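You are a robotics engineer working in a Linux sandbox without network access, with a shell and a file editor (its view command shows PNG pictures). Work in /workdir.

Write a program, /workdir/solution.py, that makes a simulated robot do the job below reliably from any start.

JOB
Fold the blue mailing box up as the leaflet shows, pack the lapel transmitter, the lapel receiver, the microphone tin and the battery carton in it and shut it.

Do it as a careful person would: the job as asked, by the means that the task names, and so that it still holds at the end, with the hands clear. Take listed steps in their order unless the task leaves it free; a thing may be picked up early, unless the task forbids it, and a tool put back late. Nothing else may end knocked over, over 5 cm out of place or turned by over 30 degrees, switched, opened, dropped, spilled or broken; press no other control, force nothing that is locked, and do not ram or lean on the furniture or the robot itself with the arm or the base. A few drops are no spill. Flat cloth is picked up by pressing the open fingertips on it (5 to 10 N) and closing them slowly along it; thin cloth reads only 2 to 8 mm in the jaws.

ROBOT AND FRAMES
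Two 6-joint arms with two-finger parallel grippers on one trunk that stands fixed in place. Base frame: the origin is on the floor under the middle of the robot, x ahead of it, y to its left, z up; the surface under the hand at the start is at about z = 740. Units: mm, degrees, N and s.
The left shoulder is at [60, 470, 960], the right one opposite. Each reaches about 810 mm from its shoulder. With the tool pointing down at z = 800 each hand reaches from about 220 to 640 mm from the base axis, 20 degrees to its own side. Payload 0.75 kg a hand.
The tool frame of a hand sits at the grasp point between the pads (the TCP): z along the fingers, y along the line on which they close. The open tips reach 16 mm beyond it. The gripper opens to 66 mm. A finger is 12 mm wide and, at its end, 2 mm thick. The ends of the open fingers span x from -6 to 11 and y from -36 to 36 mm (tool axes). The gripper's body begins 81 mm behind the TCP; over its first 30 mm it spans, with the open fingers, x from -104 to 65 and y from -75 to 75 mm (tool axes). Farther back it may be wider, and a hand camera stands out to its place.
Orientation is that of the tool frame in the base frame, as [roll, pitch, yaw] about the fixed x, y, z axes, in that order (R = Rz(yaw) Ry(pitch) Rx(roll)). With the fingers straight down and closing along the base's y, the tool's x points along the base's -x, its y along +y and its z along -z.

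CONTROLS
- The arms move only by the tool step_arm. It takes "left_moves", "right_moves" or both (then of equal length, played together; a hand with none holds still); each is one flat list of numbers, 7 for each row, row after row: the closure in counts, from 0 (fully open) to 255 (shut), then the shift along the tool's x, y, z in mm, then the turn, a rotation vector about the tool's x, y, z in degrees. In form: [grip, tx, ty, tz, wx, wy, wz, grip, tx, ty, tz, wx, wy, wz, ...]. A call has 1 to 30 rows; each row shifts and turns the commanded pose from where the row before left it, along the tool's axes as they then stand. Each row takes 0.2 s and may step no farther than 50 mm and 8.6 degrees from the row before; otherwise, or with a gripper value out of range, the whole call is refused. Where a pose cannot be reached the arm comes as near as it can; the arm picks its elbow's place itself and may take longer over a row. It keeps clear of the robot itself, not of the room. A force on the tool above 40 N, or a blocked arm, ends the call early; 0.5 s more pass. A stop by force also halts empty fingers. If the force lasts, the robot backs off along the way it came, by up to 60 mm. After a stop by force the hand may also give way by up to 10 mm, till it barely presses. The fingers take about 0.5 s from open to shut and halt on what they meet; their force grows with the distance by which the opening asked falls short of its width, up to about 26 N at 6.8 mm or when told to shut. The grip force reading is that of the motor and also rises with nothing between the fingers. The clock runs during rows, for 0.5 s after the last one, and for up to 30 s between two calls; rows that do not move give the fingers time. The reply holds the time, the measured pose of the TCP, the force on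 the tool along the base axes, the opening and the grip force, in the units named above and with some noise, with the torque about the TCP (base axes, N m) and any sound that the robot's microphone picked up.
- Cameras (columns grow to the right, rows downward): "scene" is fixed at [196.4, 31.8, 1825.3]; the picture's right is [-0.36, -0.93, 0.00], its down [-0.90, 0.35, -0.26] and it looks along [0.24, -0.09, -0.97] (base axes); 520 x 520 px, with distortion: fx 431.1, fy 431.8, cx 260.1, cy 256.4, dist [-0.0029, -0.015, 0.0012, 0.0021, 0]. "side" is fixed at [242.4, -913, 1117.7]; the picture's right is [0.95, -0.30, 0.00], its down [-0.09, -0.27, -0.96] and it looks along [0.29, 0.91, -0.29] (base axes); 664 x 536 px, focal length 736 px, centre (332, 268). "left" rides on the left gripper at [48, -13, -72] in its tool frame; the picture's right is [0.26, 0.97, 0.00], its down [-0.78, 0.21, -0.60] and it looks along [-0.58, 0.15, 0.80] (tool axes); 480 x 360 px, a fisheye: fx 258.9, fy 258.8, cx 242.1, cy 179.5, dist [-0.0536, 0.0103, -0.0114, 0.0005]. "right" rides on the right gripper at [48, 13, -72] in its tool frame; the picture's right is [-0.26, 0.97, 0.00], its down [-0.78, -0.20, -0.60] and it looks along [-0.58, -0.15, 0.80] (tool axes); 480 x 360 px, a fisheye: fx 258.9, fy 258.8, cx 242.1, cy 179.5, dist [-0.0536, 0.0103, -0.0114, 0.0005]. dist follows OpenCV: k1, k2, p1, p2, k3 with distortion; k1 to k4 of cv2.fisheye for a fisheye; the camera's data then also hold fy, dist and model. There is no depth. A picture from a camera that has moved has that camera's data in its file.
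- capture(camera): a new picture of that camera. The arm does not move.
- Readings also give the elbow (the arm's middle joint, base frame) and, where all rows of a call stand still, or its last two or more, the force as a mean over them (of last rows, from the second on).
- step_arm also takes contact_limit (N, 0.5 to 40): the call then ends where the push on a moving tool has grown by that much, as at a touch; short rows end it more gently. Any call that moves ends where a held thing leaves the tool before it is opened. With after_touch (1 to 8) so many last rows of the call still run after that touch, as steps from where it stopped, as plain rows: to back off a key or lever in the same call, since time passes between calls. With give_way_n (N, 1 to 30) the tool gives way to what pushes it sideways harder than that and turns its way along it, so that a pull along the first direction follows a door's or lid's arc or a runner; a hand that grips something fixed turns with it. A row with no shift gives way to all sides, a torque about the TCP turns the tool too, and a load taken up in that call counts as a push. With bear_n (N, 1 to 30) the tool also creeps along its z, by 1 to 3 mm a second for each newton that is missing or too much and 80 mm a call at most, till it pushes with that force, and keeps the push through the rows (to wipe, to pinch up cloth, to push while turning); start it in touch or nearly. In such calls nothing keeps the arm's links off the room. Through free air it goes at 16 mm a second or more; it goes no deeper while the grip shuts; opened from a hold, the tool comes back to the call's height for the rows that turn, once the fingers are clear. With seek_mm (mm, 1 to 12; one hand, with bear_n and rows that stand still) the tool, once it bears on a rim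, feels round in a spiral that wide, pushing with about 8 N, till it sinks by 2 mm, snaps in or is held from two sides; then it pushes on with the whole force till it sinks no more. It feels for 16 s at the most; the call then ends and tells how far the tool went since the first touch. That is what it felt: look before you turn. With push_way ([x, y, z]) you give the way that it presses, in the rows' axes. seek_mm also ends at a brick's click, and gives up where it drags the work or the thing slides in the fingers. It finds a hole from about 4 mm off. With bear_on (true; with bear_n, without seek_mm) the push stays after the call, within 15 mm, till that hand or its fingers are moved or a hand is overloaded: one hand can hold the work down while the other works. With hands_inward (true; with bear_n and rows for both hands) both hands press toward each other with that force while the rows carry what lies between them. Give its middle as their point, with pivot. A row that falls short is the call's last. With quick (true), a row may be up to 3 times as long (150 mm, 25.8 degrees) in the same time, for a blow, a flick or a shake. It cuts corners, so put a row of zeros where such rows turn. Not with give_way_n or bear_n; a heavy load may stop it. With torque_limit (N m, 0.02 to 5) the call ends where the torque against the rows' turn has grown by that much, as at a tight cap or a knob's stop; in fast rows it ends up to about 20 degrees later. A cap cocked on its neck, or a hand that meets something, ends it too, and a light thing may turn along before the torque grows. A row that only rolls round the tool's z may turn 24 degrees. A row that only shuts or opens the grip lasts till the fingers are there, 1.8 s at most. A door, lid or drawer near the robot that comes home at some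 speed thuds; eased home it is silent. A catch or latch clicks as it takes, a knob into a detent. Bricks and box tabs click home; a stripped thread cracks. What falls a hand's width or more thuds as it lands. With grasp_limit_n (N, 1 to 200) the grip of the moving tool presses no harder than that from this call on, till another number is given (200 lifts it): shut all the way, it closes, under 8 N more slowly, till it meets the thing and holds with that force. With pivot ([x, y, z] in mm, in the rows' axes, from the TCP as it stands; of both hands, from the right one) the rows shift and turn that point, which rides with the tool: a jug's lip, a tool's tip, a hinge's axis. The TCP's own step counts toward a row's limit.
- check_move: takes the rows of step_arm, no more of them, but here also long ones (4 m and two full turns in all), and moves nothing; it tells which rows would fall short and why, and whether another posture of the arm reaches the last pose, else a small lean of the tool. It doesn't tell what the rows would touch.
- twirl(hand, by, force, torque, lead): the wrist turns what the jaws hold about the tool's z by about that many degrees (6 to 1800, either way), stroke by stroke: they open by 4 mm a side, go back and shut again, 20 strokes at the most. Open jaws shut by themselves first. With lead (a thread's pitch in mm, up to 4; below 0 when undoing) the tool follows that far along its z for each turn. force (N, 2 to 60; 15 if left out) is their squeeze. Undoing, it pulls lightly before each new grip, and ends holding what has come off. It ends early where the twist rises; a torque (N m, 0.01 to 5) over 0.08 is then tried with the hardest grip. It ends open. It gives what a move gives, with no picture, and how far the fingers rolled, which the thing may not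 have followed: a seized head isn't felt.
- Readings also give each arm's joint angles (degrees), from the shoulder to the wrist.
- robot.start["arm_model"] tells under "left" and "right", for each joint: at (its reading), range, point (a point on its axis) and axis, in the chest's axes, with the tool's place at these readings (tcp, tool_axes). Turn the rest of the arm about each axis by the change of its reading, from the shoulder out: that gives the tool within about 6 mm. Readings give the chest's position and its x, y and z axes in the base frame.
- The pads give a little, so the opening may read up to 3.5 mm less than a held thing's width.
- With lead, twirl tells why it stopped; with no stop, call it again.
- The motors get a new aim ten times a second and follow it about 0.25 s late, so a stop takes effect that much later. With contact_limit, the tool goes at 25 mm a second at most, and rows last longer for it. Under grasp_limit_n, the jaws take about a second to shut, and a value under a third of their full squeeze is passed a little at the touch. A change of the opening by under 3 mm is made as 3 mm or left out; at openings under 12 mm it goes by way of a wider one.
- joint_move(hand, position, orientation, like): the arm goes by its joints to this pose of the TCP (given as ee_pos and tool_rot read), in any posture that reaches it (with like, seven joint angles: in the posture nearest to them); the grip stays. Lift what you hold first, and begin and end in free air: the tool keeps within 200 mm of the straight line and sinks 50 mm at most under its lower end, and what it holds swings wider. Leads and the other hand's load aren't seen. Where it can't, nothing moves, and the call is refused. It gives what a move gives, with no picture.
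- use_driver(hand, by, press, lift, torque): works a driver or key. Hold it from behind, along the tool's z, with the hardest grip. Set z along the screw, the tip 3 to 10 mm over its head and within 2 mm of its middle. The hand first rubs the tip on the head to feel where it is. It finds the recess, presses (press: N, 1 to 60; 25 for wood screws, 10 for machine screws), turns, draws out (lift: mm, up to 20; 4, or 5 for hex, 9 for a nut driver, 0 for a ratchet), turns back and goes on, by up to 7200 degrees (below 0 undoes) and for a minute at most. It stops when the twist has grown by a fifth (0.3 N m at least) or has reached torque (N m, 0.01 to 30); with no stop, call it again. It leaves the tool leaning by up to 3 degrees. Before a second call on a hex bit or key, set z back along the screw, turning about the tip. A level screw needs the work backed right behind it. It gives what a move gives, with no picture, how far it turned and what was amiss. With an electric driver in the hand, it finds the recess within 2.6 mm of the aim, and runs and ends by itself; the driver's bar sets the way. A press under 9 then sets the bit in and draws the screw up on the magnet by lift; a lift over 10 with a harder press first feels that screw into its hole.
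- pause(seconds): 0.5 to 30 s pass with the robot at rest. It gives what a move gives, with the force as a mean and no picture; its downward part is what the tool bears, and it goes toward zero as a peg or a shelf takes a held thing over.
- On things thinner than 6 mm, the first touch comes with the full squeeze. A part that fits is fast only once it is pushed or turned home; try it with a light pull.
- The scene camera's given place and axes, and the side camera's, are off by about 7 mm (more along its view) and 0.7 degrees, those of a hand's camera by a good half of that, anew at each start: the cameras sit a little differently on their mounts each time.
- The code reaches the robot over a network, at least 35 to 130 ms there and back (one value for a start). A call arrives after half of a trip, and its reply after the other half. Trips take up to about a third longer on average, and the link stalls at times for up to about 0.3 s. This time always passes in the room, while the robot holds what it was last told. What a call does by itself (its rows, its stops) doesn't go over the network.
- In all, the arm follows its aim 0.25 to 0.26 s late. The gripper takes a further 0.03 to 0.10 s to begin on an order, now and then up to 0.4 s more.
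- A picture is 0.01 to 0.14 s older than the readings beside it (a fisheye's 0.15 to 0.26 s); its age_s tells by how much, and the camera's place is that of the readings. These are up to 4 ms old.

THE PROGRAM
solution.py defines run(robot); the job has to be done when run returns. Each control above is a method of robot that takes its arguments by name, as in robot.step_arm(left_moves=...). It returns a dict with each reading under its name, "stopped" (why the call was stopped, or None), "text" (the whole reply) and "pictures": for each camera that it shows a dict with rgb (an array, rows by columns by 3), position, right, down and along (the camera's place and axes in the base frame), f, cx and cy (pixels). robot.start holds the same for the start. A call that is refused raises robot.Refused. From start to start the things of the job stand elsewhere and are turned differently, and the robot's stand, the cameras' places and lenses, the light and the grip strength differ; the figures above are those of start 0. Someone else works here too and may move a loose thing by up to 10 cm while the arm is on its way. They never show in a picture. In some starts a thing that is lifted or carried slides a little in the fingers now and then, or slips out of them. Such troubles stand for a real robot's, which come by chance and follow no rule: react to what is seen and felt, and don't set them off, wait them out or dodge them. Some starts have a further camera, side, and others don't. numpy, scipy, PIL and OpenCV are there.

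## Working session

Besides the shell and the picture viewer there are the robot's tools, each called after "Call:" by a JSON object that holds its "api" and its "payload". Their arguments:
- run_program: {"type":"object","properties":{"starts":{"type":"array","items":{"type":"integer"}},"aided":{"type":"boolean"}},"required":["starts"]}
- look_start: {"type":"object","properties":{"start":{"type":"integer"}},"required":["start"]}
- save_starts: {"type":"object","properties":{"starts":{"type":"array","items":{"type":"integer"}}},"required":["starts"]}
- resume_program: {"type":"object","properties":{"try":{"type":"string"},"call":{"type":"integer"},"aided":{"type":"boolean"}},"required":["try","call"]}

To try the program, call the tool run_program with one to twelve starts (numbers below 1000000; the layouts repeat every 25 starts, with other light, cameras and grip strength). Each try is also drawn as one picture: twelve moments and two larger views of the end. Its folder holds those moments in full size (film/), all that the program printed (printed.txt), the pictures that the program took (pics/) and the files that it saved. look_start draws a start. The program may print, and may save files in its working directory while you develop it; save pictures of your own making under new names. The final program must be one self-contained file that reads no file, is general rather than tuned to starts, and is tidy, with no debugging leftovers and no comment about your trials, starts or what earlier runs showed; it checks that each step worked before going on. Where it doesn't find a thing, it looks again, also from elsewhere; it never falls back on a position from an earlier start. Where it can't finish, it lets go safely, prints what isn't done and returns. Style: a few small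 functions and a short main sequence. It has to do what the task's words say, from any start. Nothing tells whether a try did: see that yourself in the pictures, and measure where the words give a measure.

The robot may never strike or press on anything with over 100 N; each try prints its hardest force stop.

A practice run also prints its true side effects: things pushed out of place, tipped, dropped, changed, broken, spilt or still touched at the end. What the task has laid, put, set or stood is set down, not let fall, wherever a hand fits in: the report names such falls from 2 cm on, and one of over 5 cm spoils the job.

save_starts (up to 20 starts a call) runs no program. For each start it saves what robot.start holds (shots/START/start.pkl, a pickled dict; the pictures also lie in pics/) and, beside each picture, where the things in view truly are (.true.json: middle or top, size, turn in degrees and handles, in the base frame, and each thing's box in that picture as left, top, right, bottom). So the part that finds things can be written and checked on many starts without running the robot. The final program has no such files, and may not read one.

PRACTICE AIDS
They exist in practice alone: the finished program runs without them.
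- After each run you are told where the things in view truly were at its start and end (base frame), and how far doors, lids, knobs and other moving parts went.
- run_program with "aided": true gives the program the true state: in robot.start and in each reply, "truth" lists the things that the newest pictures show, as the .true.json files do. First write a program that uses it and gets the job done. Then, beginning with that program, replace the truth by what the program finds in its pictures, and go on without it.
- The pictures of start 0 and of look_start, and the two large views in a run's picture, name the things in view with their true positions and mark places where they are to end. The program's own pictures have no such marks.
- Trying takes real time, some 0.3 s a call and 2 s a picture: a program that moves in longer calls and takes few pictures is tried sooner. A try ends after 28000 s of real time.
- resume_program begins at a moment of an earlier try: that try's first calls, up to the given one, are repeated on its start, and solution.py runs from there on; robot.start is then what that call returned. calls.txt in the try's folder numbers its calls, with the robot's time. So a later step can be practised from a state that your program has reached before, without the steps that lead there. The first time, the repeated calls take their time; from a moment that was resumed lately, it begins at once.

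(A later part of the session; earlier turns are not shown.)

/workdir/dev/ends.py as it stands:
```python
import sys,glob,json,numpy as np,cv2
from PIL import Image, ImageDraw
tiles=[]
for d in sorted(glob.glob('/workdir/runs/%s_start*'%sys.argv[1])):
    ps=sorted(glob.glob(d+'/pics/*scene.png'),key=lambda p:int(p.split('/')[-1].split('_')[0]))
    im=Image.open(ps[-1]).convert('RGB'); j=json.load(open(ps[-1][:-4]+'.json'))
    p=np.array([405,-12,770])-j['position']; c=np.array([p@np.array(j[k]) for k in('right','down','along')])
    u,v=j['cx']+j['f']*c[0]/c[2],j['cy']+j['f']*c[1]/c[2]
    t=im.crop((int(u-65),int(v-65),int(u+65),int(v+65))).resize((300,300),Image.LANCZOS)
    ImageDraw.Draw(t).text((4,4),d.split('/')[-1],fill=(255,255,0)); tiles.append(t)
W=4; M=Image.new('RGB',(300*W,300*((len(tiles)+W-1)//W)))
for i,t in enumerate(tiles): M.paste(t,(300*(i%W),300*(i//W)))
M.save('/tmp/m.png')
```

```bash
cd /workdir; python3 dev/ends.py 142
```

```text
(no output)
```

View /tmp/m.png

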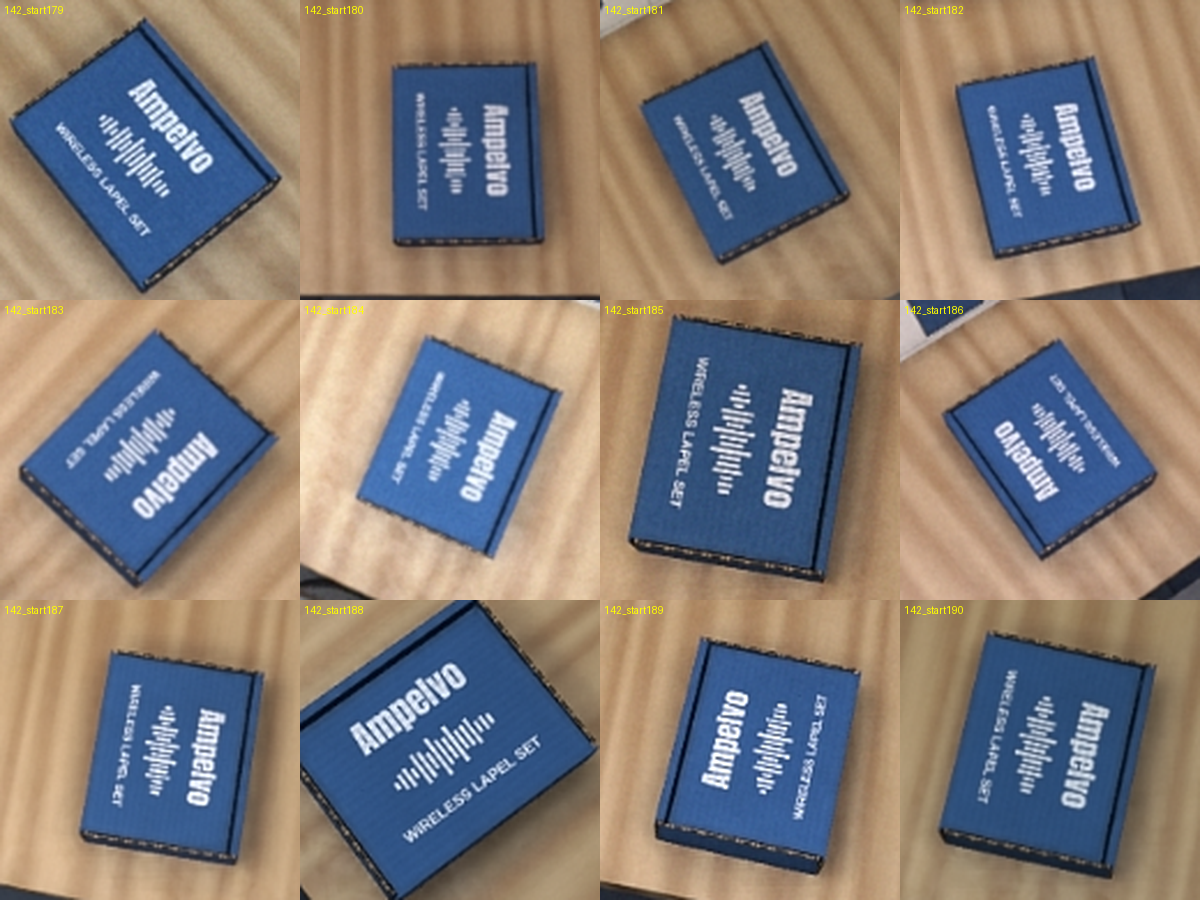

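View /workdir/runs/142_start184/film.png

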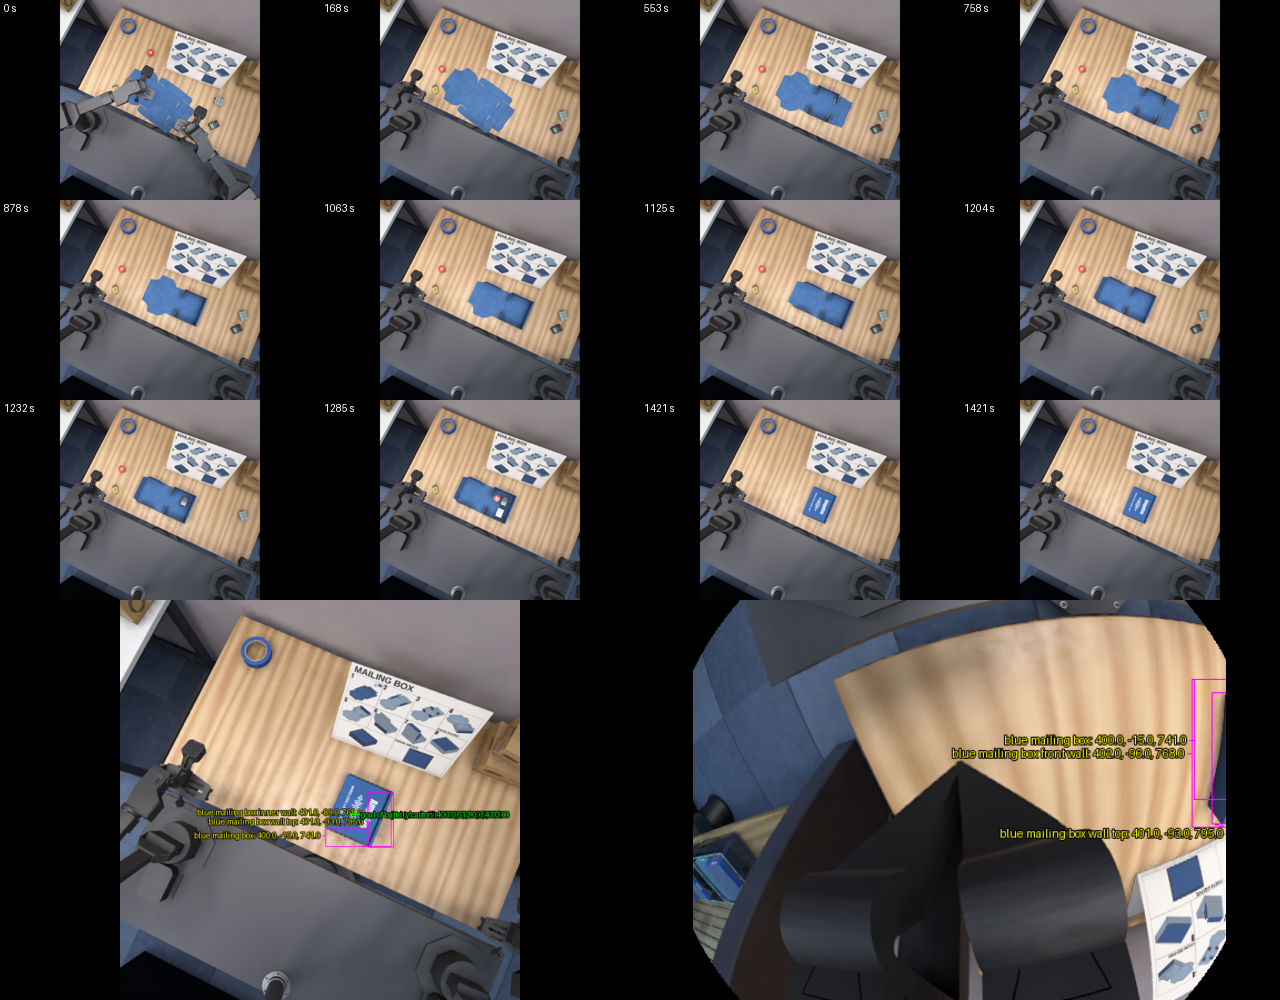

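Call:
{"api": "run_program", "payload": {"starts": [191,192,193,194,195,196,197,198,199,200,201,203]}}

```text
start 191: the program ran to its end; ended at 1273 s after 608 calls; force stops 0; side effects: none; picture: runs/143_start191/film.png
truly, at the start (base frame, mm): blue mailing box middle [479.0, 66.0, 741.0], turned 164.0 degrees; lapel transmitter middle [566.0, -394.0, 750.0], turned -9.0 degrees; blue mailing box inside top [479.0, 65.0, 743.0], turned 164.0 degrees; lapel receiver middle [376.0, -395.0, 750.0], turned -72.0 degrees; microphone tin middle [324.0, 358.0, 749.0], turned -9.0 degrees; battery carton middle [590.0, 309.0, 748.0], turned 67.0 degrees; blue mailing box lid flap middle [392.0, -231.0, 741.0], turned to 0.0 degrees (shut 90.0, open 0.0); blue mailing box lid middle [419.0, -136.0, 741.0], turned to 0.0 degrees (shut 90.0, open 0.0); blue mailing box right lid wing middle [306.0, -106.0, 741.0], turned to 0.0 degrees (shut 90.0, open 0.0); blue mailing box right side middle [356.0, 103.0, 741.0], turned to 0.0 degrees (shut 90.0, open 0.0); blue mailing box right front ear middle [387.0, 206.0, 741.0], turned to -0.0 degrees (shut 90.0, open 0.0); blue mailing box left lid wing middle [531.0, -173.0, 741.0], turned to 0.0 degrees (shut 90.0, open 0.0); blue mailing box back wall middle [449.0, -37.0, 741.0], turned to -0.0 degrees (shut 90.0, open 0.0); blue mailing box right back ear middle [326.0, 0.0, 741.0], turned to 0.0 degrees (shut 90.0, open 0.0); blue mailing box front wall middle [510.0, 170.0, 741.0], turned to -0.0 degrees (shut 90.0, open 0.0); blue mailing box left back ear middle [572.0, -73.0, 741.0], turned to 0.0 degrees (shut 90.0, open 0.0)
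truly, at the end (base frame, mm): blue mailing box middle [408.0, -7.0, 741.0], turned 179.0 degrees; lapel transmitter middle [449.0, -32.0, 753.0], turned -90.0 degrees; blue mailing box inside top [408.0, -9.0, 743.0], turned 179.0 degrees; lapel receiver middle [368.0, -31.0, 753.0], turned -88.0 degrees; microphone tin middle [446.0, 28.0, 752.0], turned -72.0 degrees; battery carton middle [364.0, 25.0, 751.0], turned 89.0 degrees; blue mailing box right back ear middle [334.0, -84.0, 768.0], turned to 89.5 degrees (shut 90.0, open 0.0); blue mailing box right front ear middle [337.0, 73.0, 768.0], turned to 89.6 degrees (shut 90.0, open 0.0); blue mailing box back wall middle [406.0, -90.0, 768.0], turned to 87.7 degrees (shut 90.0, open 0.0); blue mailing box wall top middle [409.0, 71.0, 795.0], turned to 89.7 degrees (shut 90.0, open 0.0)
truly, parts that move: blue mailing box lid flap turns from 90 (shut) to 0 (open) degrees: 0 at the start, 0 to 119.3 on the way, 85.1 at the end; blue mailing box lid turns from 90 (shut) to 0 (open) degrees: 0 at the start, -0.3 to 94.7 on the way, 94.7 at the end; blue mailing box right lid wing turns from 90 (shut) to 0 (open) degrees: 0 at the start, 0 to 151.8 on the way, 89 at the end; blue mailing box right side turns from 90 (shut) to 0 (open) degrees: 0 at the start, 0 to 153 on the way, 89.7 at the end; blue mailing box right front ear turns from 90 (shut) to 0 (open) degrees: -0 at the start, -52.6 to 150.5 on the way, 89.6 at the end; blue mailing box left lid wing turns from 90 (shut) to 0 (open) degrees: 0 at the start, 0 to 159.7 on the way, 88.1 at the end; blue mailing box back wall turns from 90 (shut) to 0 (open) degrees: -0 at the start, -0.1 to 90.5 on the way, 87.7 at the end; blue mailing box right back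 ear turns from 90 (shut) to 0 (open) degrees: 0 at the start, -52.5 to 152.9 on the way, 89.5 at the end

start 192: the program ran to its end; ended at 1213 s after 579 calls; force stops 1, the hardest at 40 N; side effects: none; picture: runs/143_start192/film.png
truly, at the start (base frame, mm): blue mailing box middle [409.0, -120.0, 741.0], turned 17.0 degrees; lapel transmitter middle [555.0, -396.0, 750.0], turned -116.0 degrees; blue mailing box inside top [409.0, -118.0, 743.0], turned 17.0 degrees; lapel receiver middle [433.0, -570.0, 750.0], turned 178.0 degrees; microphone tin middle [521.0, 387.0, 749.0], turned 127.0 degrees; battery carton middle [526.0, 282.0, 748.0], turned 124.0 degrees; blue mailing box lid middle [346.0, 82.0, 741.0], turned to -0.0 degrees (shut 90.0, open 0.0); blue mailing box lid flap middle [317.0, 176.0, 741.0], turned to 0.0 degrees (shut 90.0, open 0.0); blue mailing box left lid wing middle [233.0, 50.0, 741.0], turned to 0.0 degrees (shut 90.0, open 0.0); blue mailing box right lid wing middle [457.0, 120.0, 741.0], turned to 0.0 degrees (shut 90.0, open 0.0); blue mailing box back wall middle [377.0, -16.0, 741.0], turned to -0.0 degrees (shut 90.0, open 0.0); blue mailing box left back ear middle [255.0, -55.0, 741.0], turned to 0.0 degrees (shut 90.0, open 0.0); blue mailing box right back ear middle [499.0, 21.0, 741.0], turned to 0.0 degrees (shut 90.0, open 0.0); blue mailing box left front ear middle [319.0, -261.0, 741.0], turned to -0.0 degrees (shut 90.0, open 0.0); blue mailing box left side middle [287.0, -158.0, 741.0], turned to 0.0 degrees (shut 90.0, open 0.0); blue mailing box front wall middle [442.0, -223.0, 741.0], turned to -0.0 degrees (shut 90.0, open 0.0)
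truly, at the end (base frame, mm): blue mailing box middle [401.0, -13.0, 741.0], turned 2.0 degrees; lapel transmitter middle [445.0, -35.0, 753.0], turned -86.0 degrees; blue mailing box inside top [401.0, -11.0, 743.0], turned 2.0 degrees; lapel receiver middle [359.0, -41.0, 753.0], turned -89.0 degrees; microphone tin middle [439.0, 20.0, 752.0], turned 55.0 degrees; battery carton middle [356.0, 13.0, 751.0], turned 92.0 degrees; blue mailing box left front ear middle [331.0, -93.0, 768.0], turned to 89.6 degrees (shut 90.0, open 0.0); blue mailing box wall top middle [403.0, -91.0, 794.0], turned to 91.7 degrees (shut 90.0, open 0.0); blue mailing box front wall middle [404.0, -95.0, 768.0], turned to 89.5 degrees (shut 90.0, open 0.0); blue mailing box inner wall middle [403.0, -87.0, 768.0], turned to 87.5 degrees (shut 90.0, open 0.0); blue mailing box left back ear middle [327.0, 63.0, 768.0], turned to 89.5 degrees (shut 90.0, open 0.0); blue mailing box lid flap middle [403.0, -83.0, 766.0], turned to 85.7 degrees (shut 90.0, open 0.0)
truly, parts that move: blue mailing box lid turns from 90 (shut) to 0 (open) degrees: -0 at the start, -1.2 to 94.1 on the way, 94.1 at the end; blue mailing box lid flap turns from 90 (shut) to 0 (open) degrees: 0 at the start, 0 to 122.7 on the way, 85.7 at the end; blue mailing box left lid wing turns from 90 (shut) to 0 (open) degrees: 0 at the start, 0 to 149.2 on the way, 88.1 at the end; blue mailing box right lid wing turns from 90 (shut) to 0 (open) degrees: 0 at the start, 0 to 161.3 on the way, 89.2 at the end; blue mailing box back wall turns from 90 (shut) to 0 (open) degrees: -0 at the start, -0.1 to 90.5 on the way, 88.5 at the end; blue mailing box left back ear turns from 90 (shut) to 0 (open) degrees: 0 at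 the start, -55.8 to 154.3 on the way, 89.5 at the end; blue mailing box right back ear turns from 90 (shut) to 0 (open) degrees: 0 at the start, -71.5 to 147.9 on the way, 83.1 at the end; blue mailing box left front ear turns from 90 (shut) to 0 (open) degrees: -0 at the start, -55.8 to 152.7 on the way, 89.6 at the end
Trying again: the lapel transmitter is not in the fingers.

start 193: the program ran to its end; ended at 1272 s after 585 calls; force stops 0; side effects: none; picture: runs/143_start193/film.png
truly, at the start (base frame, mm): blue mailing box middle [438.0, 66.0, 741.0], turned -6.0 degrees; lapel transmitter middle [564.0, -338.0, 750.0], turned -119.0 degrees; blue mailing box inside top [439.0, 67.0, 743.0], turned -6.0 degrees; lapel receiver middle [270.0, -272.0, 750.0], turned -46.0 degrees; microphone tin middle [294.0, 415.0, 749.0], turned -38.0 degrees; battery carton middle [497.0, 512.0, 748.0], turned -133.0 degrees; blue mailing box left lid wing middle [346.0, 292.0, 741.0], turned to 0.0 degrees (shut 90.0, open 0.0); blue mailing box lid middle [462.0, 276.0, 741.0], turned to 0.0 degrees (shut 90.0, open 0.0); blue mailing box left back ear middle [323.0, 187.0, 741.0], turned to 0.0 degrees (shut 90.0, open 0.0); blue mailing box back wall middle [450.0, 173.0, 741.0], turned to -0.0 degrees (shut 90.0, open 0.0); blue mailing box lid flap middle [473.0, 374.0, 741.0], turned to 0.0 degrees (shut 90.0, open 0.0); blue mailing box left side middle [311.0, 80.0, 741.0], turned to 0.0 degrees (shut 90.0, open 0.0); blue mailing box left front ear middle [299.0, -27.0, 741.0], turned to -0.0 degrees (shut 90.0, open 0.0); blue mailing box right lid wing middle [579.0, 266.0, 741.0], turned to 0.0 degrees (shut 90.0, open 0.0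); blue mailing box right back ear middle [578.0, 159.0, 741.0], turned to 0.0 degrees (shut 90.0, open 0.0); blue mailing box wall top middle [423.0, -72.0, 741.0], turned to -0.0 degrees (shut 90.0, open 0.0)
truly, at the end (base frame, mm): blue mailing box middle [401.0, -21.0, 741.0], turned 1.0 degrees; lapel transmitter middle [446.0, -43.0, 753.0], turned -90.0 degrees; blue mailing box inside top [401.0, -19.0, 743.0], turned 1.0 degrees; lapel receiver middle [358.0, -44.0, 753.0], turned -90.0 degrees; microphone tin middle [439.0, 15.0, 752.0], turned -116.0 degrees; battery carton middle [359.0, 10.0, 751.0], turned -90.0 degrees; blue mailing box left front ear middle [330.0, -100.0, 768.0], turned to 89.6 degrees (shut 90.0, open 0.0); blue mailing box wall top middle [402.0, -99.0, 795.0], turned to 89.5 degrees (shut 90.0, open 0.0); blue mailing box front wall middle [402.0, -102.0, 768.0], turned to 89.5 degrees (shut 90.0, open 0.0); blue mailing box inner wall middle [402.0, -95.0, 769.0], turned to 89.8 degrees (shut 90.0, open 0.0); blue mailing box lid flap middle [402.0, -91.0, 767.0], turned to 85.5 degrees (shut 90.0, open 0.0); blue mailing box left back ear middle [328.0, 57.0, 768.0], turned to 89.5 degrees (shut 90.0, open 0.0)
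truly, parts that move: blue mailing box left lid wing turns from 90 (shut) to 0 (open) degrees: 0 at the start, 0 to 148.4 on the way, 88.1 at the end; blue mailing box lid turns from 90 (shut) to 0 (open) degrees: 0 at the start, -0.6 to 94.7 on the way, 94.2 at the end; blue mailing box left back ear turns from 90 (shut) to 0 (open) degrees: 0 at the start, -56.8 to 151.4 on the way, 89.5 at the end; blue mailing box back wall turns from 90 (shut) to 0 (open) degrees: -0 at the start, -0.1 to 90.5 on the way, 87.8 at the end; blue mailing box lid flap turns from 90 (shut) to 0 (open) degrees: 0 at the start, 0 to 123.4 on the way, 85.5 at the end; blue mailing box left side turns from 90 (shut) to 0 (open) degrees: 0 at the start, 0 to 154.3 on the way, 89.8 at the end; blue mailing box left front ear turns from 90 (shut) to 0 (open) degrees: -0 at the start, -56.9 to 150.7 on the way, 89.6 at the end; blue mailing box right lid wing turns from 90 (shut) to 0 (open) degrees: 0 at the start, 0 to 161.2 on the way, 88.7 at the end

start 194: the program ran to its end; ended at 1183 s after 569 calls; force stops 0; side effects: none; picture: runs/143_start194/film.png
truly, at the start (base frame, mm): blue mailing box middle [407.0, -72.0, 741.0], turned -12.0 degrees; lapel transmitter middle [620.0, -379.0, 750.0], turned -99.0 degrees; blue mailing box inside top [407.0, -71.0, 743.0], turned -12.0 degrees; lapel receiver middle [438.0, -435.0, 750.0], turned 13.0 degrees; microphone tin middle [329.0, 305.0, 749.0], turned -53.0 degrees; battery carton middle [453.0, 354.0, 748.0], turned -78.0 degrees; blue mailing box left back ear middle [304.0, 59.0, 741.0], turned to 0.0 degrees (shut 90.0, open 0.0); blue mailing box front wall middle [385.0, -178.0, 741.0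], turned to -0.0 degrees (shut 90.0, open 0.0); blue mailing box wall top middle [379.0, -208.0, 741.0], turned to -0.0 degrees (shut 90.0, open 0.0); blue mailing box inner wall middle [373.0, -236.0, 741.0], turned to -0.0 degrees (shut 90.0, open 0.0); blue mailing box left lid wing middle [336.0, 162.0, 741.0], turned to 0.0 degrees (shut 90.0, open 0.0); blue mailing box back wall middle [429.0, 34.0, 741.0], turned to -0.0 degrees (shut 90.0, open 0.0); blue mailing box lid middle [450.0, 134.0, 741.0], turned to 0.0 degrees (shut 90.0, open 0.0); blue mailing box left front ear middle [260.0, -151.0, 741.0], turned to -0.0 degrees (shut 90.0, open 0.0); blue mailing box left side middle [282.0, -46.0, 741.0], turned to 0.0 degrees (shut 90.0, open 0.0); blue mailing box right front ear middle [510.0, -204.0, 741.0], turned to -0.0 degrees (shut 90.0, open 0.0)
truly, at the end (base frame, mm): blue mailing box middle [409.0, -17.0, 741.0], turned 3.0 degrees; lapel transmitter middle [452.0, -38.0, 753.0], turned -86.0 degrees; blue mailing box inside top [409.0, -15.0, 743.0], turned 3.0 degrees; lapel receiver middle [363.0, -45.0, 753.0], turned 92.0 degrees; microphone tin middle [443.0, 23.0, 752.0], turned -103.0 degrees; battery carton middle [364.0, 13.0, 751.0], turned -88.0 degrees; blue mailing box left front ear middle [341.0, -99.0, 768.0], turned to 89.6 degrees (shut 90.0, open 0.0); blue mailing box wall top middle [413.0, -95.0, 795.0], turned to 90.4 degrees (shut 90.0, open 0.0); blue mailing box front wall middle [413.0, -98.0, 768.0], turned to 89.5 degrees (shut 90.0, open 0.0); blue mailing box inner wall middle [413.0, -91.0, 768.0], turned to 88.8 degrees (shut 90.0, open 0.0); blue mailing box lid flap middle [412.0, -87.0, 767.0], turned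 to 85.5 degrees (shut 90.0, open 0.0)
truly, parts that move: blue mailing box left back ear turns from 90 (shut) to 0 (open) degrees: 0 at the start, -54 to 152.2 on the way, 89.5 at the end; blue mailing box front wall turns from 90 (shut) to 0 (open) degrees: -0 at the start, -0 to 90.5 on the way, 89.5 at the end; blue mailing box wall top turns from 90 (shut) to 0 (open) degrees: -0 at the start, -0 to 97.6 on the way, 90.4 at the end; blue mailing box inner wall turns from 90 (shut) to 0 (open) degrees: -0 at the start, -0 to 110.1 on the way, 88.8 at the end; blue mailing box left lid wing turns from 90 (shut) to 0 (open) degrees: 0 at the start, 0 to 144.9 on the way, 88.1 at the end; blue mailing box back wall turns from 90 (shut) to 0 (open) degrees: -0 at the start, -0.1 to 90.5 on the way, 88.4 at the end; blue mailing box lid turns from 90 (shut) to 0 (open) degrees: 0 at the start, -1.4 to 94.3 on the way, 94.3 at the end; blue mailing box left front ear turns from 90 (shut) to 0 (open) degrees: -0 at the start, -54.1 to 152 on the way, 89.6 at the end

start 195: the program ran to its end; ended at 1246 s after 586 calls; force stops 0; side effects: none; picture: runs/143_start195/film.png
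truly, at the start (base frame, mm): blue mailing box middle [387.0, -3.0, 741.0], turned -12.0 degrees; lapel transmitter middle [469.0, -381.0, 750.0], turned 83.0 degrees; blue mailing box inside top [388.0, -1.0, 743.0], turned -12.0 degrees; lapel receiver middle [306.0, -387.0, 750.0], turned 83.0 degrees; microphone tin middle [625.0, 282.0, 749.0], turned -61.0 degrees; battery carton middle [307.0, 420.0, 748.0], turned 77.0 degrees; blue mailing box lid middle [432.0, 204.0, 741.0], turned to 0.0 degrees (shut 90.0, open 0.0); blue mailing box back wall middle [410.0, 103.0, 741.0], turned to -0.0 degrees (shut 90.0, open 0.0); blue mailing box left lid wing middle [318.0, 231.0, 741.0], turned to 0.0 degrees (shut 90.0, open 0.0); blue mailing box left back ear middle [285.0, 129.0, 741.0], turned to 0.0 degrees (shut 90.0, open 0.0); blue mailing box lid flap middle [452.0, 300.0, 741.0], turned to 0.0 degrees (shut 90.0, open 0.0); blue mailing box right lid wing middle [547.0, 182.0, 741.0], turned to 0.0 degrees (shut 90.0, open 0.0); blue mailing box right back ear middle [535.0, 75.0, 741.0], turned to 0.0 degrees (shut 90.0, open 0.0); blue mailing box inner wall middle [352.0, -167.0, 741.0], turned to -0.0 degrees (shut 90.0, open 0.0); blue mailing box wall top middle [358.0, -138.0, 741.0], turned to -0.0 degrees (shut 90.0, open 0.0); blue mailing box left side middle [262.0, 24.0, 741.0], turned to 0.0 degrees (shut 90.0, open 0.0)
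truly, at the end (base frame, mm): blue mailing box middle [407.0, -12.0, 741.0], turned 1.0 degrees; lapel transmitter middle [443.0, -35.0, 753.0], turned 92.0 degrees; blue mailing box inside top [406.0, -10.0, 743.0], turned 1.0 degrees; lapel receiver middle [359.0, -38.0, 753.0], turned 92.0 degrees; microphone tin middle [441.0, 26.0, 752.0], turned -86.0 degrees; battery carton middle [358.0, 15.0, 751.0], turned 89.0 degrees; blue mailing box left front ear middle [336.0, -92.0, 768.0], turned to 89.6 degrees (shut 90.0, open 0.0); blue mailing box wall top middle [408.0, -90.0, 795.0], turned to 90.1 degrees (shut 90.0, open 0.0); blue mailing box front wall middle [409.0, -93.0, 768.0], turned to 89.5 degrees (shut 90.0, open 0.0); blue mailing box left back ear middle [332.0, 65.0, 768.0], turned to 89.5 degrees (shut 90.0, open 0.0); blue mailing box inner wall middle [408.0, -86.0, 768.0], turned to 89.1 degrees (shut 90.0, open 0.0)
truly, parts that move: blue mailing box lid turns from 90 (shut) to 0 (open) degrees: 0 at the start, -1.1 to 94.7 on the way, 94.7 at the end; blue mailing box back wall turns from 90 (shut) to 0 (open) degrees: -0 at the start, -0.4 to 90.5 on the way, 87.9 at the end; blue mailing box left lid wing turns from 90 (shut) to 0 (open) degrees: 0 at the start, 0 to 147.7 on the way, 88.1 at the end; blue mailing box left back ear turns from 90 (shut) to 0 (open) degrees: 0 at the start, -53.6 to 154.2 on the way, 89.5 at the end; blue mailing box lid flap turns from 90 (shut) to 0 (open) degrees: 0 at the start, 0 to 121.8 on the way, 85.1 at the end; blue mailing box right lid wing turns from 90 (shut) to 0 (open) degrees: 0 at the start, 0 to 160.3 on the way, 88.5 at the end; blue mailing box right back ear turns from 90 (shut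) to 0 (open) degrees: 0 at the start, -69.4 to 149.4 on the way, 84.1 at the end; blue mailing box inner wall turns from 90 (shut) to 0 (open) degrees: -0 at the start, -0 to 109.8 on the way, 89.1 at the end

start 196: the program ran to its end; ended at 1190 s after 565 calls; force stops 0; side effects: none; picture: runs/143_start196/film.png
truly, at the start (base frame, mm): blue mailing box middle [417.0, -71.0, 741.0], turned -10.0 degrees; lapel transmitter middle [543.0, -464.0, 750.0], turned -22.0 degrees; blue mailing box inside top [417.0, -69.0, 743.0], turned -10.0 degrees; lapel receiver middle [383.0, -479.0, 750.0], turned -144.0 degrees; microphone tin middle [646.0, 277.0, 749.0], turned -33.0 degrees; battery carton middle [352.0, 304.0, 748.0], turned 107.0 degrees; blue mailing box wall top middle [392.0, -207.0, 741.0], turned to -0.0 degrees (shut 90.0, open 0.0); blue mailing box inner wall middle [387.0, -235.0, 741.0], turned to -0.0 degrees (shut 90.0, open 0.0); blue mailing box front wall middle [397.0, -177.0, 741.0], turned to -0.0 degrees (shut 90.0, open 0.0); blue mailing box left front ear middle [271.0, -153.0, 741.0], turned to -0.0 degrees (shut 90.0, open 0.0); blue mailing box right front ear middle [523.0, -199.0, 741.0], turned to -0.0 degrees (shut 90.0, open 0.0); blue mailing box left side middle [290.0, -48.0, 741.0], turned to 0.0 degrees (shut 90.0, open 0.0); blue mailing box left back ear middle [310.0, 58.0, 741.0], turned to 0.0 degrees (shut 90.0, open 0.0); blue mailing box right side middle [543.0, -94.0, 741.0], turned to 0.0 degrees (shut 90.0, open 0.0); blue mailing box left lid wing middle [340.0, 162.0, 741.0], turned to 0.0 degrees (shut 90.0, open 0.0); blue mailing box back wall middle [436.0, 36.0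, 741.0], turned to -0.0 degrees (shut 90.0, open 0.0)
truly, at the end (base frame, mm): blue mailing box middle [403.0, -11.0, 741.0], turned 2.0 degrees; lapel transmitter middle [441.0, -33.0, 753.0], turned -91.0 degrees; blue mailing box inside top [403.0, -10.0, 743.0], turned 2.0 degrees; lapel receiver middle [361.0, -38.0, 753.0], turned -88.0 degrees; microphone tin middle [439.0, 24.0, 752.0], turned -56.0 degrees; battery carton middle [355.0, 16.0, 751.0], turned 89.0 degrees; blue mailing box left front ear middle [333.0, -92.0, 768.0], turned to 89.6 degrees (shut 90.0, open 0.0); blue mailing box wall top middle [405.0, -90.0, 795.0], turned to 90.4 degrees (shut 90.0, open 0.0); blue mailing box front wall middle [405.0, -93.0, 768.0], turned to 89.5 degrees (shut 90.0, open 0.0); blue mailing box left back ear middle [328.0, 65.0, 768.0], turned to 89.5 degrees (shut 90.0, open 0.0); blue mailing box inner wall middle [405.0, -86.0, 768.0], turned to 88.8 degrees (shut 90.0, open 0.0)
truly, parts that move: blue mailing box wall top turns from 90 (shut) to 0 (open) degrees: -0 at the start, -0 to 97.7 on the way, 90.4 at the end; blue mailing box inner wall turns from 90 (shut) to 0 (open) degrees: -0 at the start, -0 to 110 on the way, 88.8 at the end; blue mailing box front wall turns from 90 (shut) to 0 (open) degrees: -0 at the start, -0 to 90.4 on the way, 89.5 at the end; blue mailing box left front ear turns from 90 (shut) to 0 (open) degrees: -0 at the start, -58.8 to 150.9 on the way, 89.6 at the end; blue mailing box right front ear turns from 90 (shut) to 0 (open) degrees: -0 at the start, -68.7 to 151.4 on the way, 89.6 at the end; blue mailing box left side turns from 90 (shut) to 0 (open) degrees: 0 at the start, 0 to 154.8 on the way,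 89.8 at the end; blue mailing box left back ear turns from 90 (shut) to 0 (open) degrees: 0 at the start, -58.8 to 153.9 on the way, 89.5 at the end; blue mailing box right side turns from 90 (shut) to 0 (open) degrees: 0 at the start, 0 to 158.9 on the way, 89.3 at the end

start 197: the program ran to its end; ended at 1341 s after 619 calls; force stops 0; side effects: none; picture: runs/143_start197/film.png
truly, at the start (base frame, mm): blue mailing box middle [411.0, -74.0, 741.0], turned 25.0 degrees; lapel transmitter middle [605.0, -430.0, 750.0], turned 44.0 degrees; blue mailing box inside top [410.0, -73.0, 743.0], turned 25.0 degrees; lapel receiver middle [377.0, -322.0, 750.0], turned 25.0 degrees; microphone tin middle [400.0, 299.0, 749.0], turned 74.0 degrees; battery carton middle [596.0, 370.0, 748.0], turned -138.0 degrees; blue mailing box right lid wing middle [426.0, 170.0, 741.0], turned to 0.0 degrees (shut 90.0, open 0.0); blue mailing box lid middle [321.0, 117.0, 741.0], turned to -0.0 degrees (shut 90.0, open 0.0); blue mailing box right back ear middle [481.0, 77.0, 741.0], turned to 0.0 degrees (shut 90.0, open 0.0); blue mailing box back wall middle [365.0, 24.0, 741.0], turned to -0.0 degrees (shut 90.0, open 0.0); blue mailing box lid flap middle [279.0, 206.0, 741.0], turned to 0.0 degrees (shut 90.0, open 0.0); blue mailing box left lid wing middle [213.0, 70.0, 741.0], turned to 0.0 degrees (shut 90.0, open 0.0); blue mailing box right side middle [527.0, -20.0, 741.0], turned to 0.0 degrees (shut 90.0, open 0.0); blue mailing box left back ear middle [249.0, -31.0, 741.0], turned to 0.0 degrees (shut 90.0, open 0.0); blue mailing box left side middle [294.0, -129.0, 741.0], turned to 0.0 degrees (shut 90.0, open 0.0); blue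 mailing box left front ear middle [340.0, -226.0, 741.0], turned to -0.0 degrees (shut 90.0, open 0.0)
truly, at the end (base frame, mm): blue mailing box middle [408.0, -18.0, 741.0], turned 1.0 degrees; lapel transmitter middle [442.0, -42.0, 753.0], turned 91.0 degrees; blue mailing box inside top [407.0, -16.0, 743.0], turned 1.0 degrees; lapel receiver middle [359.0, -43.0, 753.0], turned 91.0 degrees; microphone tin middle [447.0, 25.0, 752.0], turned 17.0 degrees; battery carton middle [362.0, 13.0, 751.0], turned -89.0 degrees; blue mailing box left front ear middle [337.0, -98.0, 768.0], turned to 89.6 degrees (shut 90.0, open 0.0); blue mailing box wall top middle [409.0, -97.0, 795.0], turned to 89.4 degrees (shut 90.0, open 0.0); blue mailing box front wall middle [409.0, -100.0, 768.0], turned to 89.5 degrees (shut 90.0, open 0.0); blue mailing box inner wall middle [409.0, -93.0, 769.0], turned to 89.8 degrees (shut 90.0, open 0.0); blue mailing box lid flap middle [409.0, -88.0, 767.0], turned to 85.7 degrees (shut 90.0, open 0.0); blue mailing box left back ear middle [334.0, 59.0, 768.0], turned to 89.5 degrees (shut 90.0, open 0.0)
truly, parts that move: blue mailing box right lid wing turns from 90 (shut) to 0 (open) degrees: 0 at the start, 0 to 162.2 on the way, 89.3 at the end; blue mailing box lid turns from 90 (shut) to 0 (open) degrees: -0 at the start, -1.3 to 94.7 on the way, 94.1 at the end; blue mailing box right back ear turns from 90 (shut) to 0 (open) degrees: 0 at the start, -69.7 to 150.3 on the way, 89.5 at the end; blue mailing box back wall turns from 90 (shut) to 0 (open) degrees: -0 at the start, -0.1 to 90.5 on the way, 87.8 at the end; blue mailing box lid flap turns from 90 (shut) to 0 (open) degrees: 0 at the start, 0 to 123.5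 on the way, 85.7 at the end; blue mailing box left lid wing turns from 90 (shut) to 0 (open) degrees: 0 at the start, 0 to 148.6 on the way, 88.2 at the end; blue mailing box right side turns from 90 (shut) to 0 (open) degrees: 0 at the start, 0 to 158.4 on the way, 89.8 at the end; blue mailing box left back ear turns from 90 (shut) to 0 (open) degrees: 0 at the start, -57.4 to 150 on the way, 89.5 at the end
Trying again: the lapel transmitter is not in the fingers.

start 198: the program ran to its end; ended at 1235 s after 594 calls; force stops 0; side effects: none; picture: runs/143_start198/film.png
truly, at the start (base frame, mm): blue mailing box middle [487.0, 7.0, 741.0], turned -3.0 degrees; lapel transmitter middle [560.0, -352.0, 750.0], turned -130.0 degrees; blue mailing box inside top [487.0, 9.0, 743.0], turned -3.0 degrees; lapel receiver middle [291.0, -279.0, 750.0], turned -151.0 degrees; microphone tin middle [354.0, 395.0, 749.0], turned -131.0 degrees; battery carton middle [313.0, 298.0, 748.0], turned -9.0 degrees; blue mailing box left front ear middle [353.0, -92.0, 741.0], turned to -0.0 degrees (shut 90.0, open 0.0); blue mailing box inner wall middle [477.0, -160.0, 741.0], turned to -0.0 degrees (shut 90.0, open 0.0); blue mailing box wall top middle [478.0, -131.0, 741.0], turned to -0.0 degrees (shut 90.0, open 0.0); blue mailing box front wall middle [480.0, -101.0, 741.0], turned to -0.0 degrees (shut 90.0, open 0.0); blue mailing box left lid wing middle [383.0, 229.0, 741.0], turned to 0.0 degrees (shut 90.0, open 0.0); blue mailing box left side middle [359.0, 15.0, 741.0], turned to 0.0 degrees (shut 90.0, open 0.0); blue mailing box left back ear middle [366.0, 122.0, 741.0], turned to 0.0 degrees (shut 90.0, open 0.0);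 blue mailing box lid middle [500.0, 218.0, 741.0], turned to 0.0 degrees (shut 90.0, open 0.0); blue mailing box back wall middle [493.0, 115.0, 741.0], turned to -0.0 degrees (shut 90.0, open 0.0); blue mailing box right front ear middle [608.0, -108.0, 741.0], turned to -0.0 degrees (shut 90.0, open 0.0)
truly, at the end (base frame, mm): blue mailing box middle [413.0, -17.0, 741.0], turned 2.0 degrees; lapel transmitter middle [455.0, -40.0, 753.0], turned -89.0 degrees; blue mailing box inside top [413.0, -15.0, 743.0], turned 2.0 degrees; lapel receiver middle [362.0, -43.0, 753.0], turned 93.0 degrees; microphone tin middle [450.0, 22.0, 752.0], turned 153.0 degrees; battery carton middle [364.0, 12.0, 751.0], turned 92.0 degrees; blue mailing box left front ear middle [343.0, -98.0, 768.0], turned to 89.6 degrees (shut 90.0, open 0.0); blue mailing box wall top middle [416.0, -95.0, 795.0], turned to 89.1 degrees (shut 90.0, open 0.0); blue mailing box front wall middle [416.0, -98.0, 768.0], turned to 89.5 degrees (shut 90.0, open 0.0); blue mailing box inner wall middle [416.0, -91.0, 769.0], turned to 90.1 degrees (shut 90.0, open 0.0); blue mailing box left back ear middle [338.0, 59.0, 768.0], turned to 89.5 degrees (shut 90.0, open 0.0); blue mailing box lid flap middle [415.0, -87.0, 768.0], turned to 85.7 degrees (shut 90.0, open 0.0)
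truly, parts that move: blue mailing box left front ear turns from 90 (shut) to 0 (open) degrees: -0 at the start, -50.8 to 152.1 on the way, 89.6 at the end; blue mailing box inner wall turns from 90 (shut) to 0 (open) degrees: -0 at the start, -0 to 109.9 on the way, 90.1 at the end; blue mailing box wall top turns from 90 (shut) to 0 (open) degrees: -0 at the start, -0 to 97 on the way, 89.1 at the end; blue mailing box front wall turns from 90 (shut) to 0 (open) degrees: -0 at the start, -0 to 90.5 on the way, 89.5 at the end; blue mailing box left lid wing turns from 90 (shut) to 0 (open) degrees: 0 at the start, 0 to 145.9 on the way, 88.1 at the end; blue mailing box left side turns from 90 (shut) to 0 (open) degrees: 0 at the start, 0 to 152.4 on the way, 89.7 at the end; blue mailing box left back ear turns from 90 (shut) to 0 (open) degrees: 0 at the start, -50.8 to 152.4 on the way, 89.5 at the end; blue mailing box lid turns from 90 (shut) to 0 (open) degrees: 0 at the start, -0.9 to 94.2 on the way, 94 at the end
Trying again: the microphone tin is not in the fingers.

start 199: the program ran to its end; ended at 1283 s after 599 calls; force stops 0; side effects: none; picture: runs/143_start199/film.png
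truly, at the start (base frame, mm): blue mailing box middle [420.0, -53.0, 741.0], turned 5.0 degrees; lapel transmitter middle [496.0, -461.0, 750.0], turned -166.0 degrees; blue mailing box inside top [420.0, -52.0, 743.0], turned 5.0 degrees; lapel receiver middle [406.0, -351.0, 750.0], turned -98.0 degrees; microphone tin middle [652.0, 244.0, 749.0], turned 166.0 degrees; battery carton middle [534.0, 273.0, 748.0], turned -36.0 degrees; blue mailing box left front ear middle [301.0, -171.0, 741.0], turned to -0.0 degrees (shut 90.0, open 0.0); blue mailing box left lid wing middle [285.0, 151.0, 741.0], turned to 0.0 degrees (shut 90.0, open 0.0); blue mailing box inner wall middle [434.0, -220.0, 741.0], turned to -0.0 degrees (shut 90.0, open 0.0); blue mailing box lid middle [402.0, 157.0, 741.0], turned to 0.0 degrees (shut 90.0, open 0.0); blue mailing box wall top middle [432.0, -191.0, 741.0], turned to -0.0 degrees (shut 90.0, open 0.0); blue mailing box left back ear middle [283.0, 43.0, 741.0], turned to 0.0 degrees (shut 90.0, open 0.0); blue mailing box back wall middle [411.0, 55.0, 741.0], turned to -0.0 degrees (shut 90.0, open 0.0); blue mailing box front wall middle [429.0, -161.0, 741.0], turned to -0.0 degrees (shut 90.0, open 0.0); blue mailing box lid flap middle [394.0, 255.0, 741.0], turned to 0.0 degrees (shut 90.0, open 0.0); blue mailing box left side middle [292.0, -64.0, 741.0], turned to 0.0 degrees (shut 90.0, open 0.0)
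truly, at the end (base frame, mm): blue mailing box middle [406.0, -15.0, 741.0], turned 2.0 degrees; lapel transmitter middle [448.0, -38.0, 753.0], turned -86.0 degrees; blue mailing box inside top [406.0, -13.0, 743.0], turned 2.0 degrees; lapel receiver middle [364.0, -41.0, 753.0], turned -89.0 degrees; microphone tin middle [446.0, 26.0, 752.0], turned 148.0 degrees; battery carton middle [361.0, 13.0, 751.0], turned -90.0 degrees; blue mailing box left front ear middle [337.0, -96.0, 768.0], turned to 89.6 degrees (shut 90.0, open 0.0); blue mailing box wall top middle [409.0, -94.0, 795.0], turned to 89.3 degrees (shut 90.0, open 0.0); blue mailing box front wall middle [409.0, -97.0, 768.0], turned to 89.5 degrees (shut 90.0, open 0.0); blue mailing box inner wall middle [409.0, -90.0, 769.0], turned to 89.9 degrees (shut 90.0, open 0.0); blue mailing box left back ear middle [331.0, 61.0, 768.0], turned to 89.5 degrees (shut 90.0, open 0.0); blue mailing box lid flap middle [409.0, -85.0, 767.0], turned to 85.4 degrees (shut 90.0, open 0.0)
truly, parts that move: blue mailing box left front ear turns from 90 (shut) to 0 (open) degrees: -0 at the start, -46.4 to 151.8 on the way, 89.6 at the end; blue mailing box left lid wing turns from 90 (shut) to 0 (open) degrees: 0 at the start, 0 to 146.6 on the way, 88.1 at the end; blue mailing box inner wall turns from 90 (shut) to 0 (open) degrees: -0 at the start, -0 to 110 on the way, 89.9 at the end; blue mailing box lid turns from 90 (shut) to 0 (open) degrees: 0 at the start, -0.8 to 94.3 on the way, 94.3 at the end; blue mailing box wall top turns from 90 (shut) to 0 (open) degrees: -0 at the start, -0 to 97.3 on the way, 89.3 at the end; blue mailing box left back ear turns from 90 (shut) to 0 (open) degrees: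 0 at the start, -46.4 to 151 on the way, 89.5 at the end; blue mailing box back wall turns from 90 (shut) to 0 (open) degrees: -0 at the start, -0.1 to 90.5 on the way, 87.7 at the end; blue mailing box front wall turns from 90 (shut) to 0 (open) degrees: -0 at the start, -0 to 90.5 on the way, 89.5 at the end
Trying again: the lapel receiver is not in the fingers.

start 200: the program ran to its end; ended at 1273 s after 606 calls; force stops 0; side effects: none; picture: runs/143_start200/film.png
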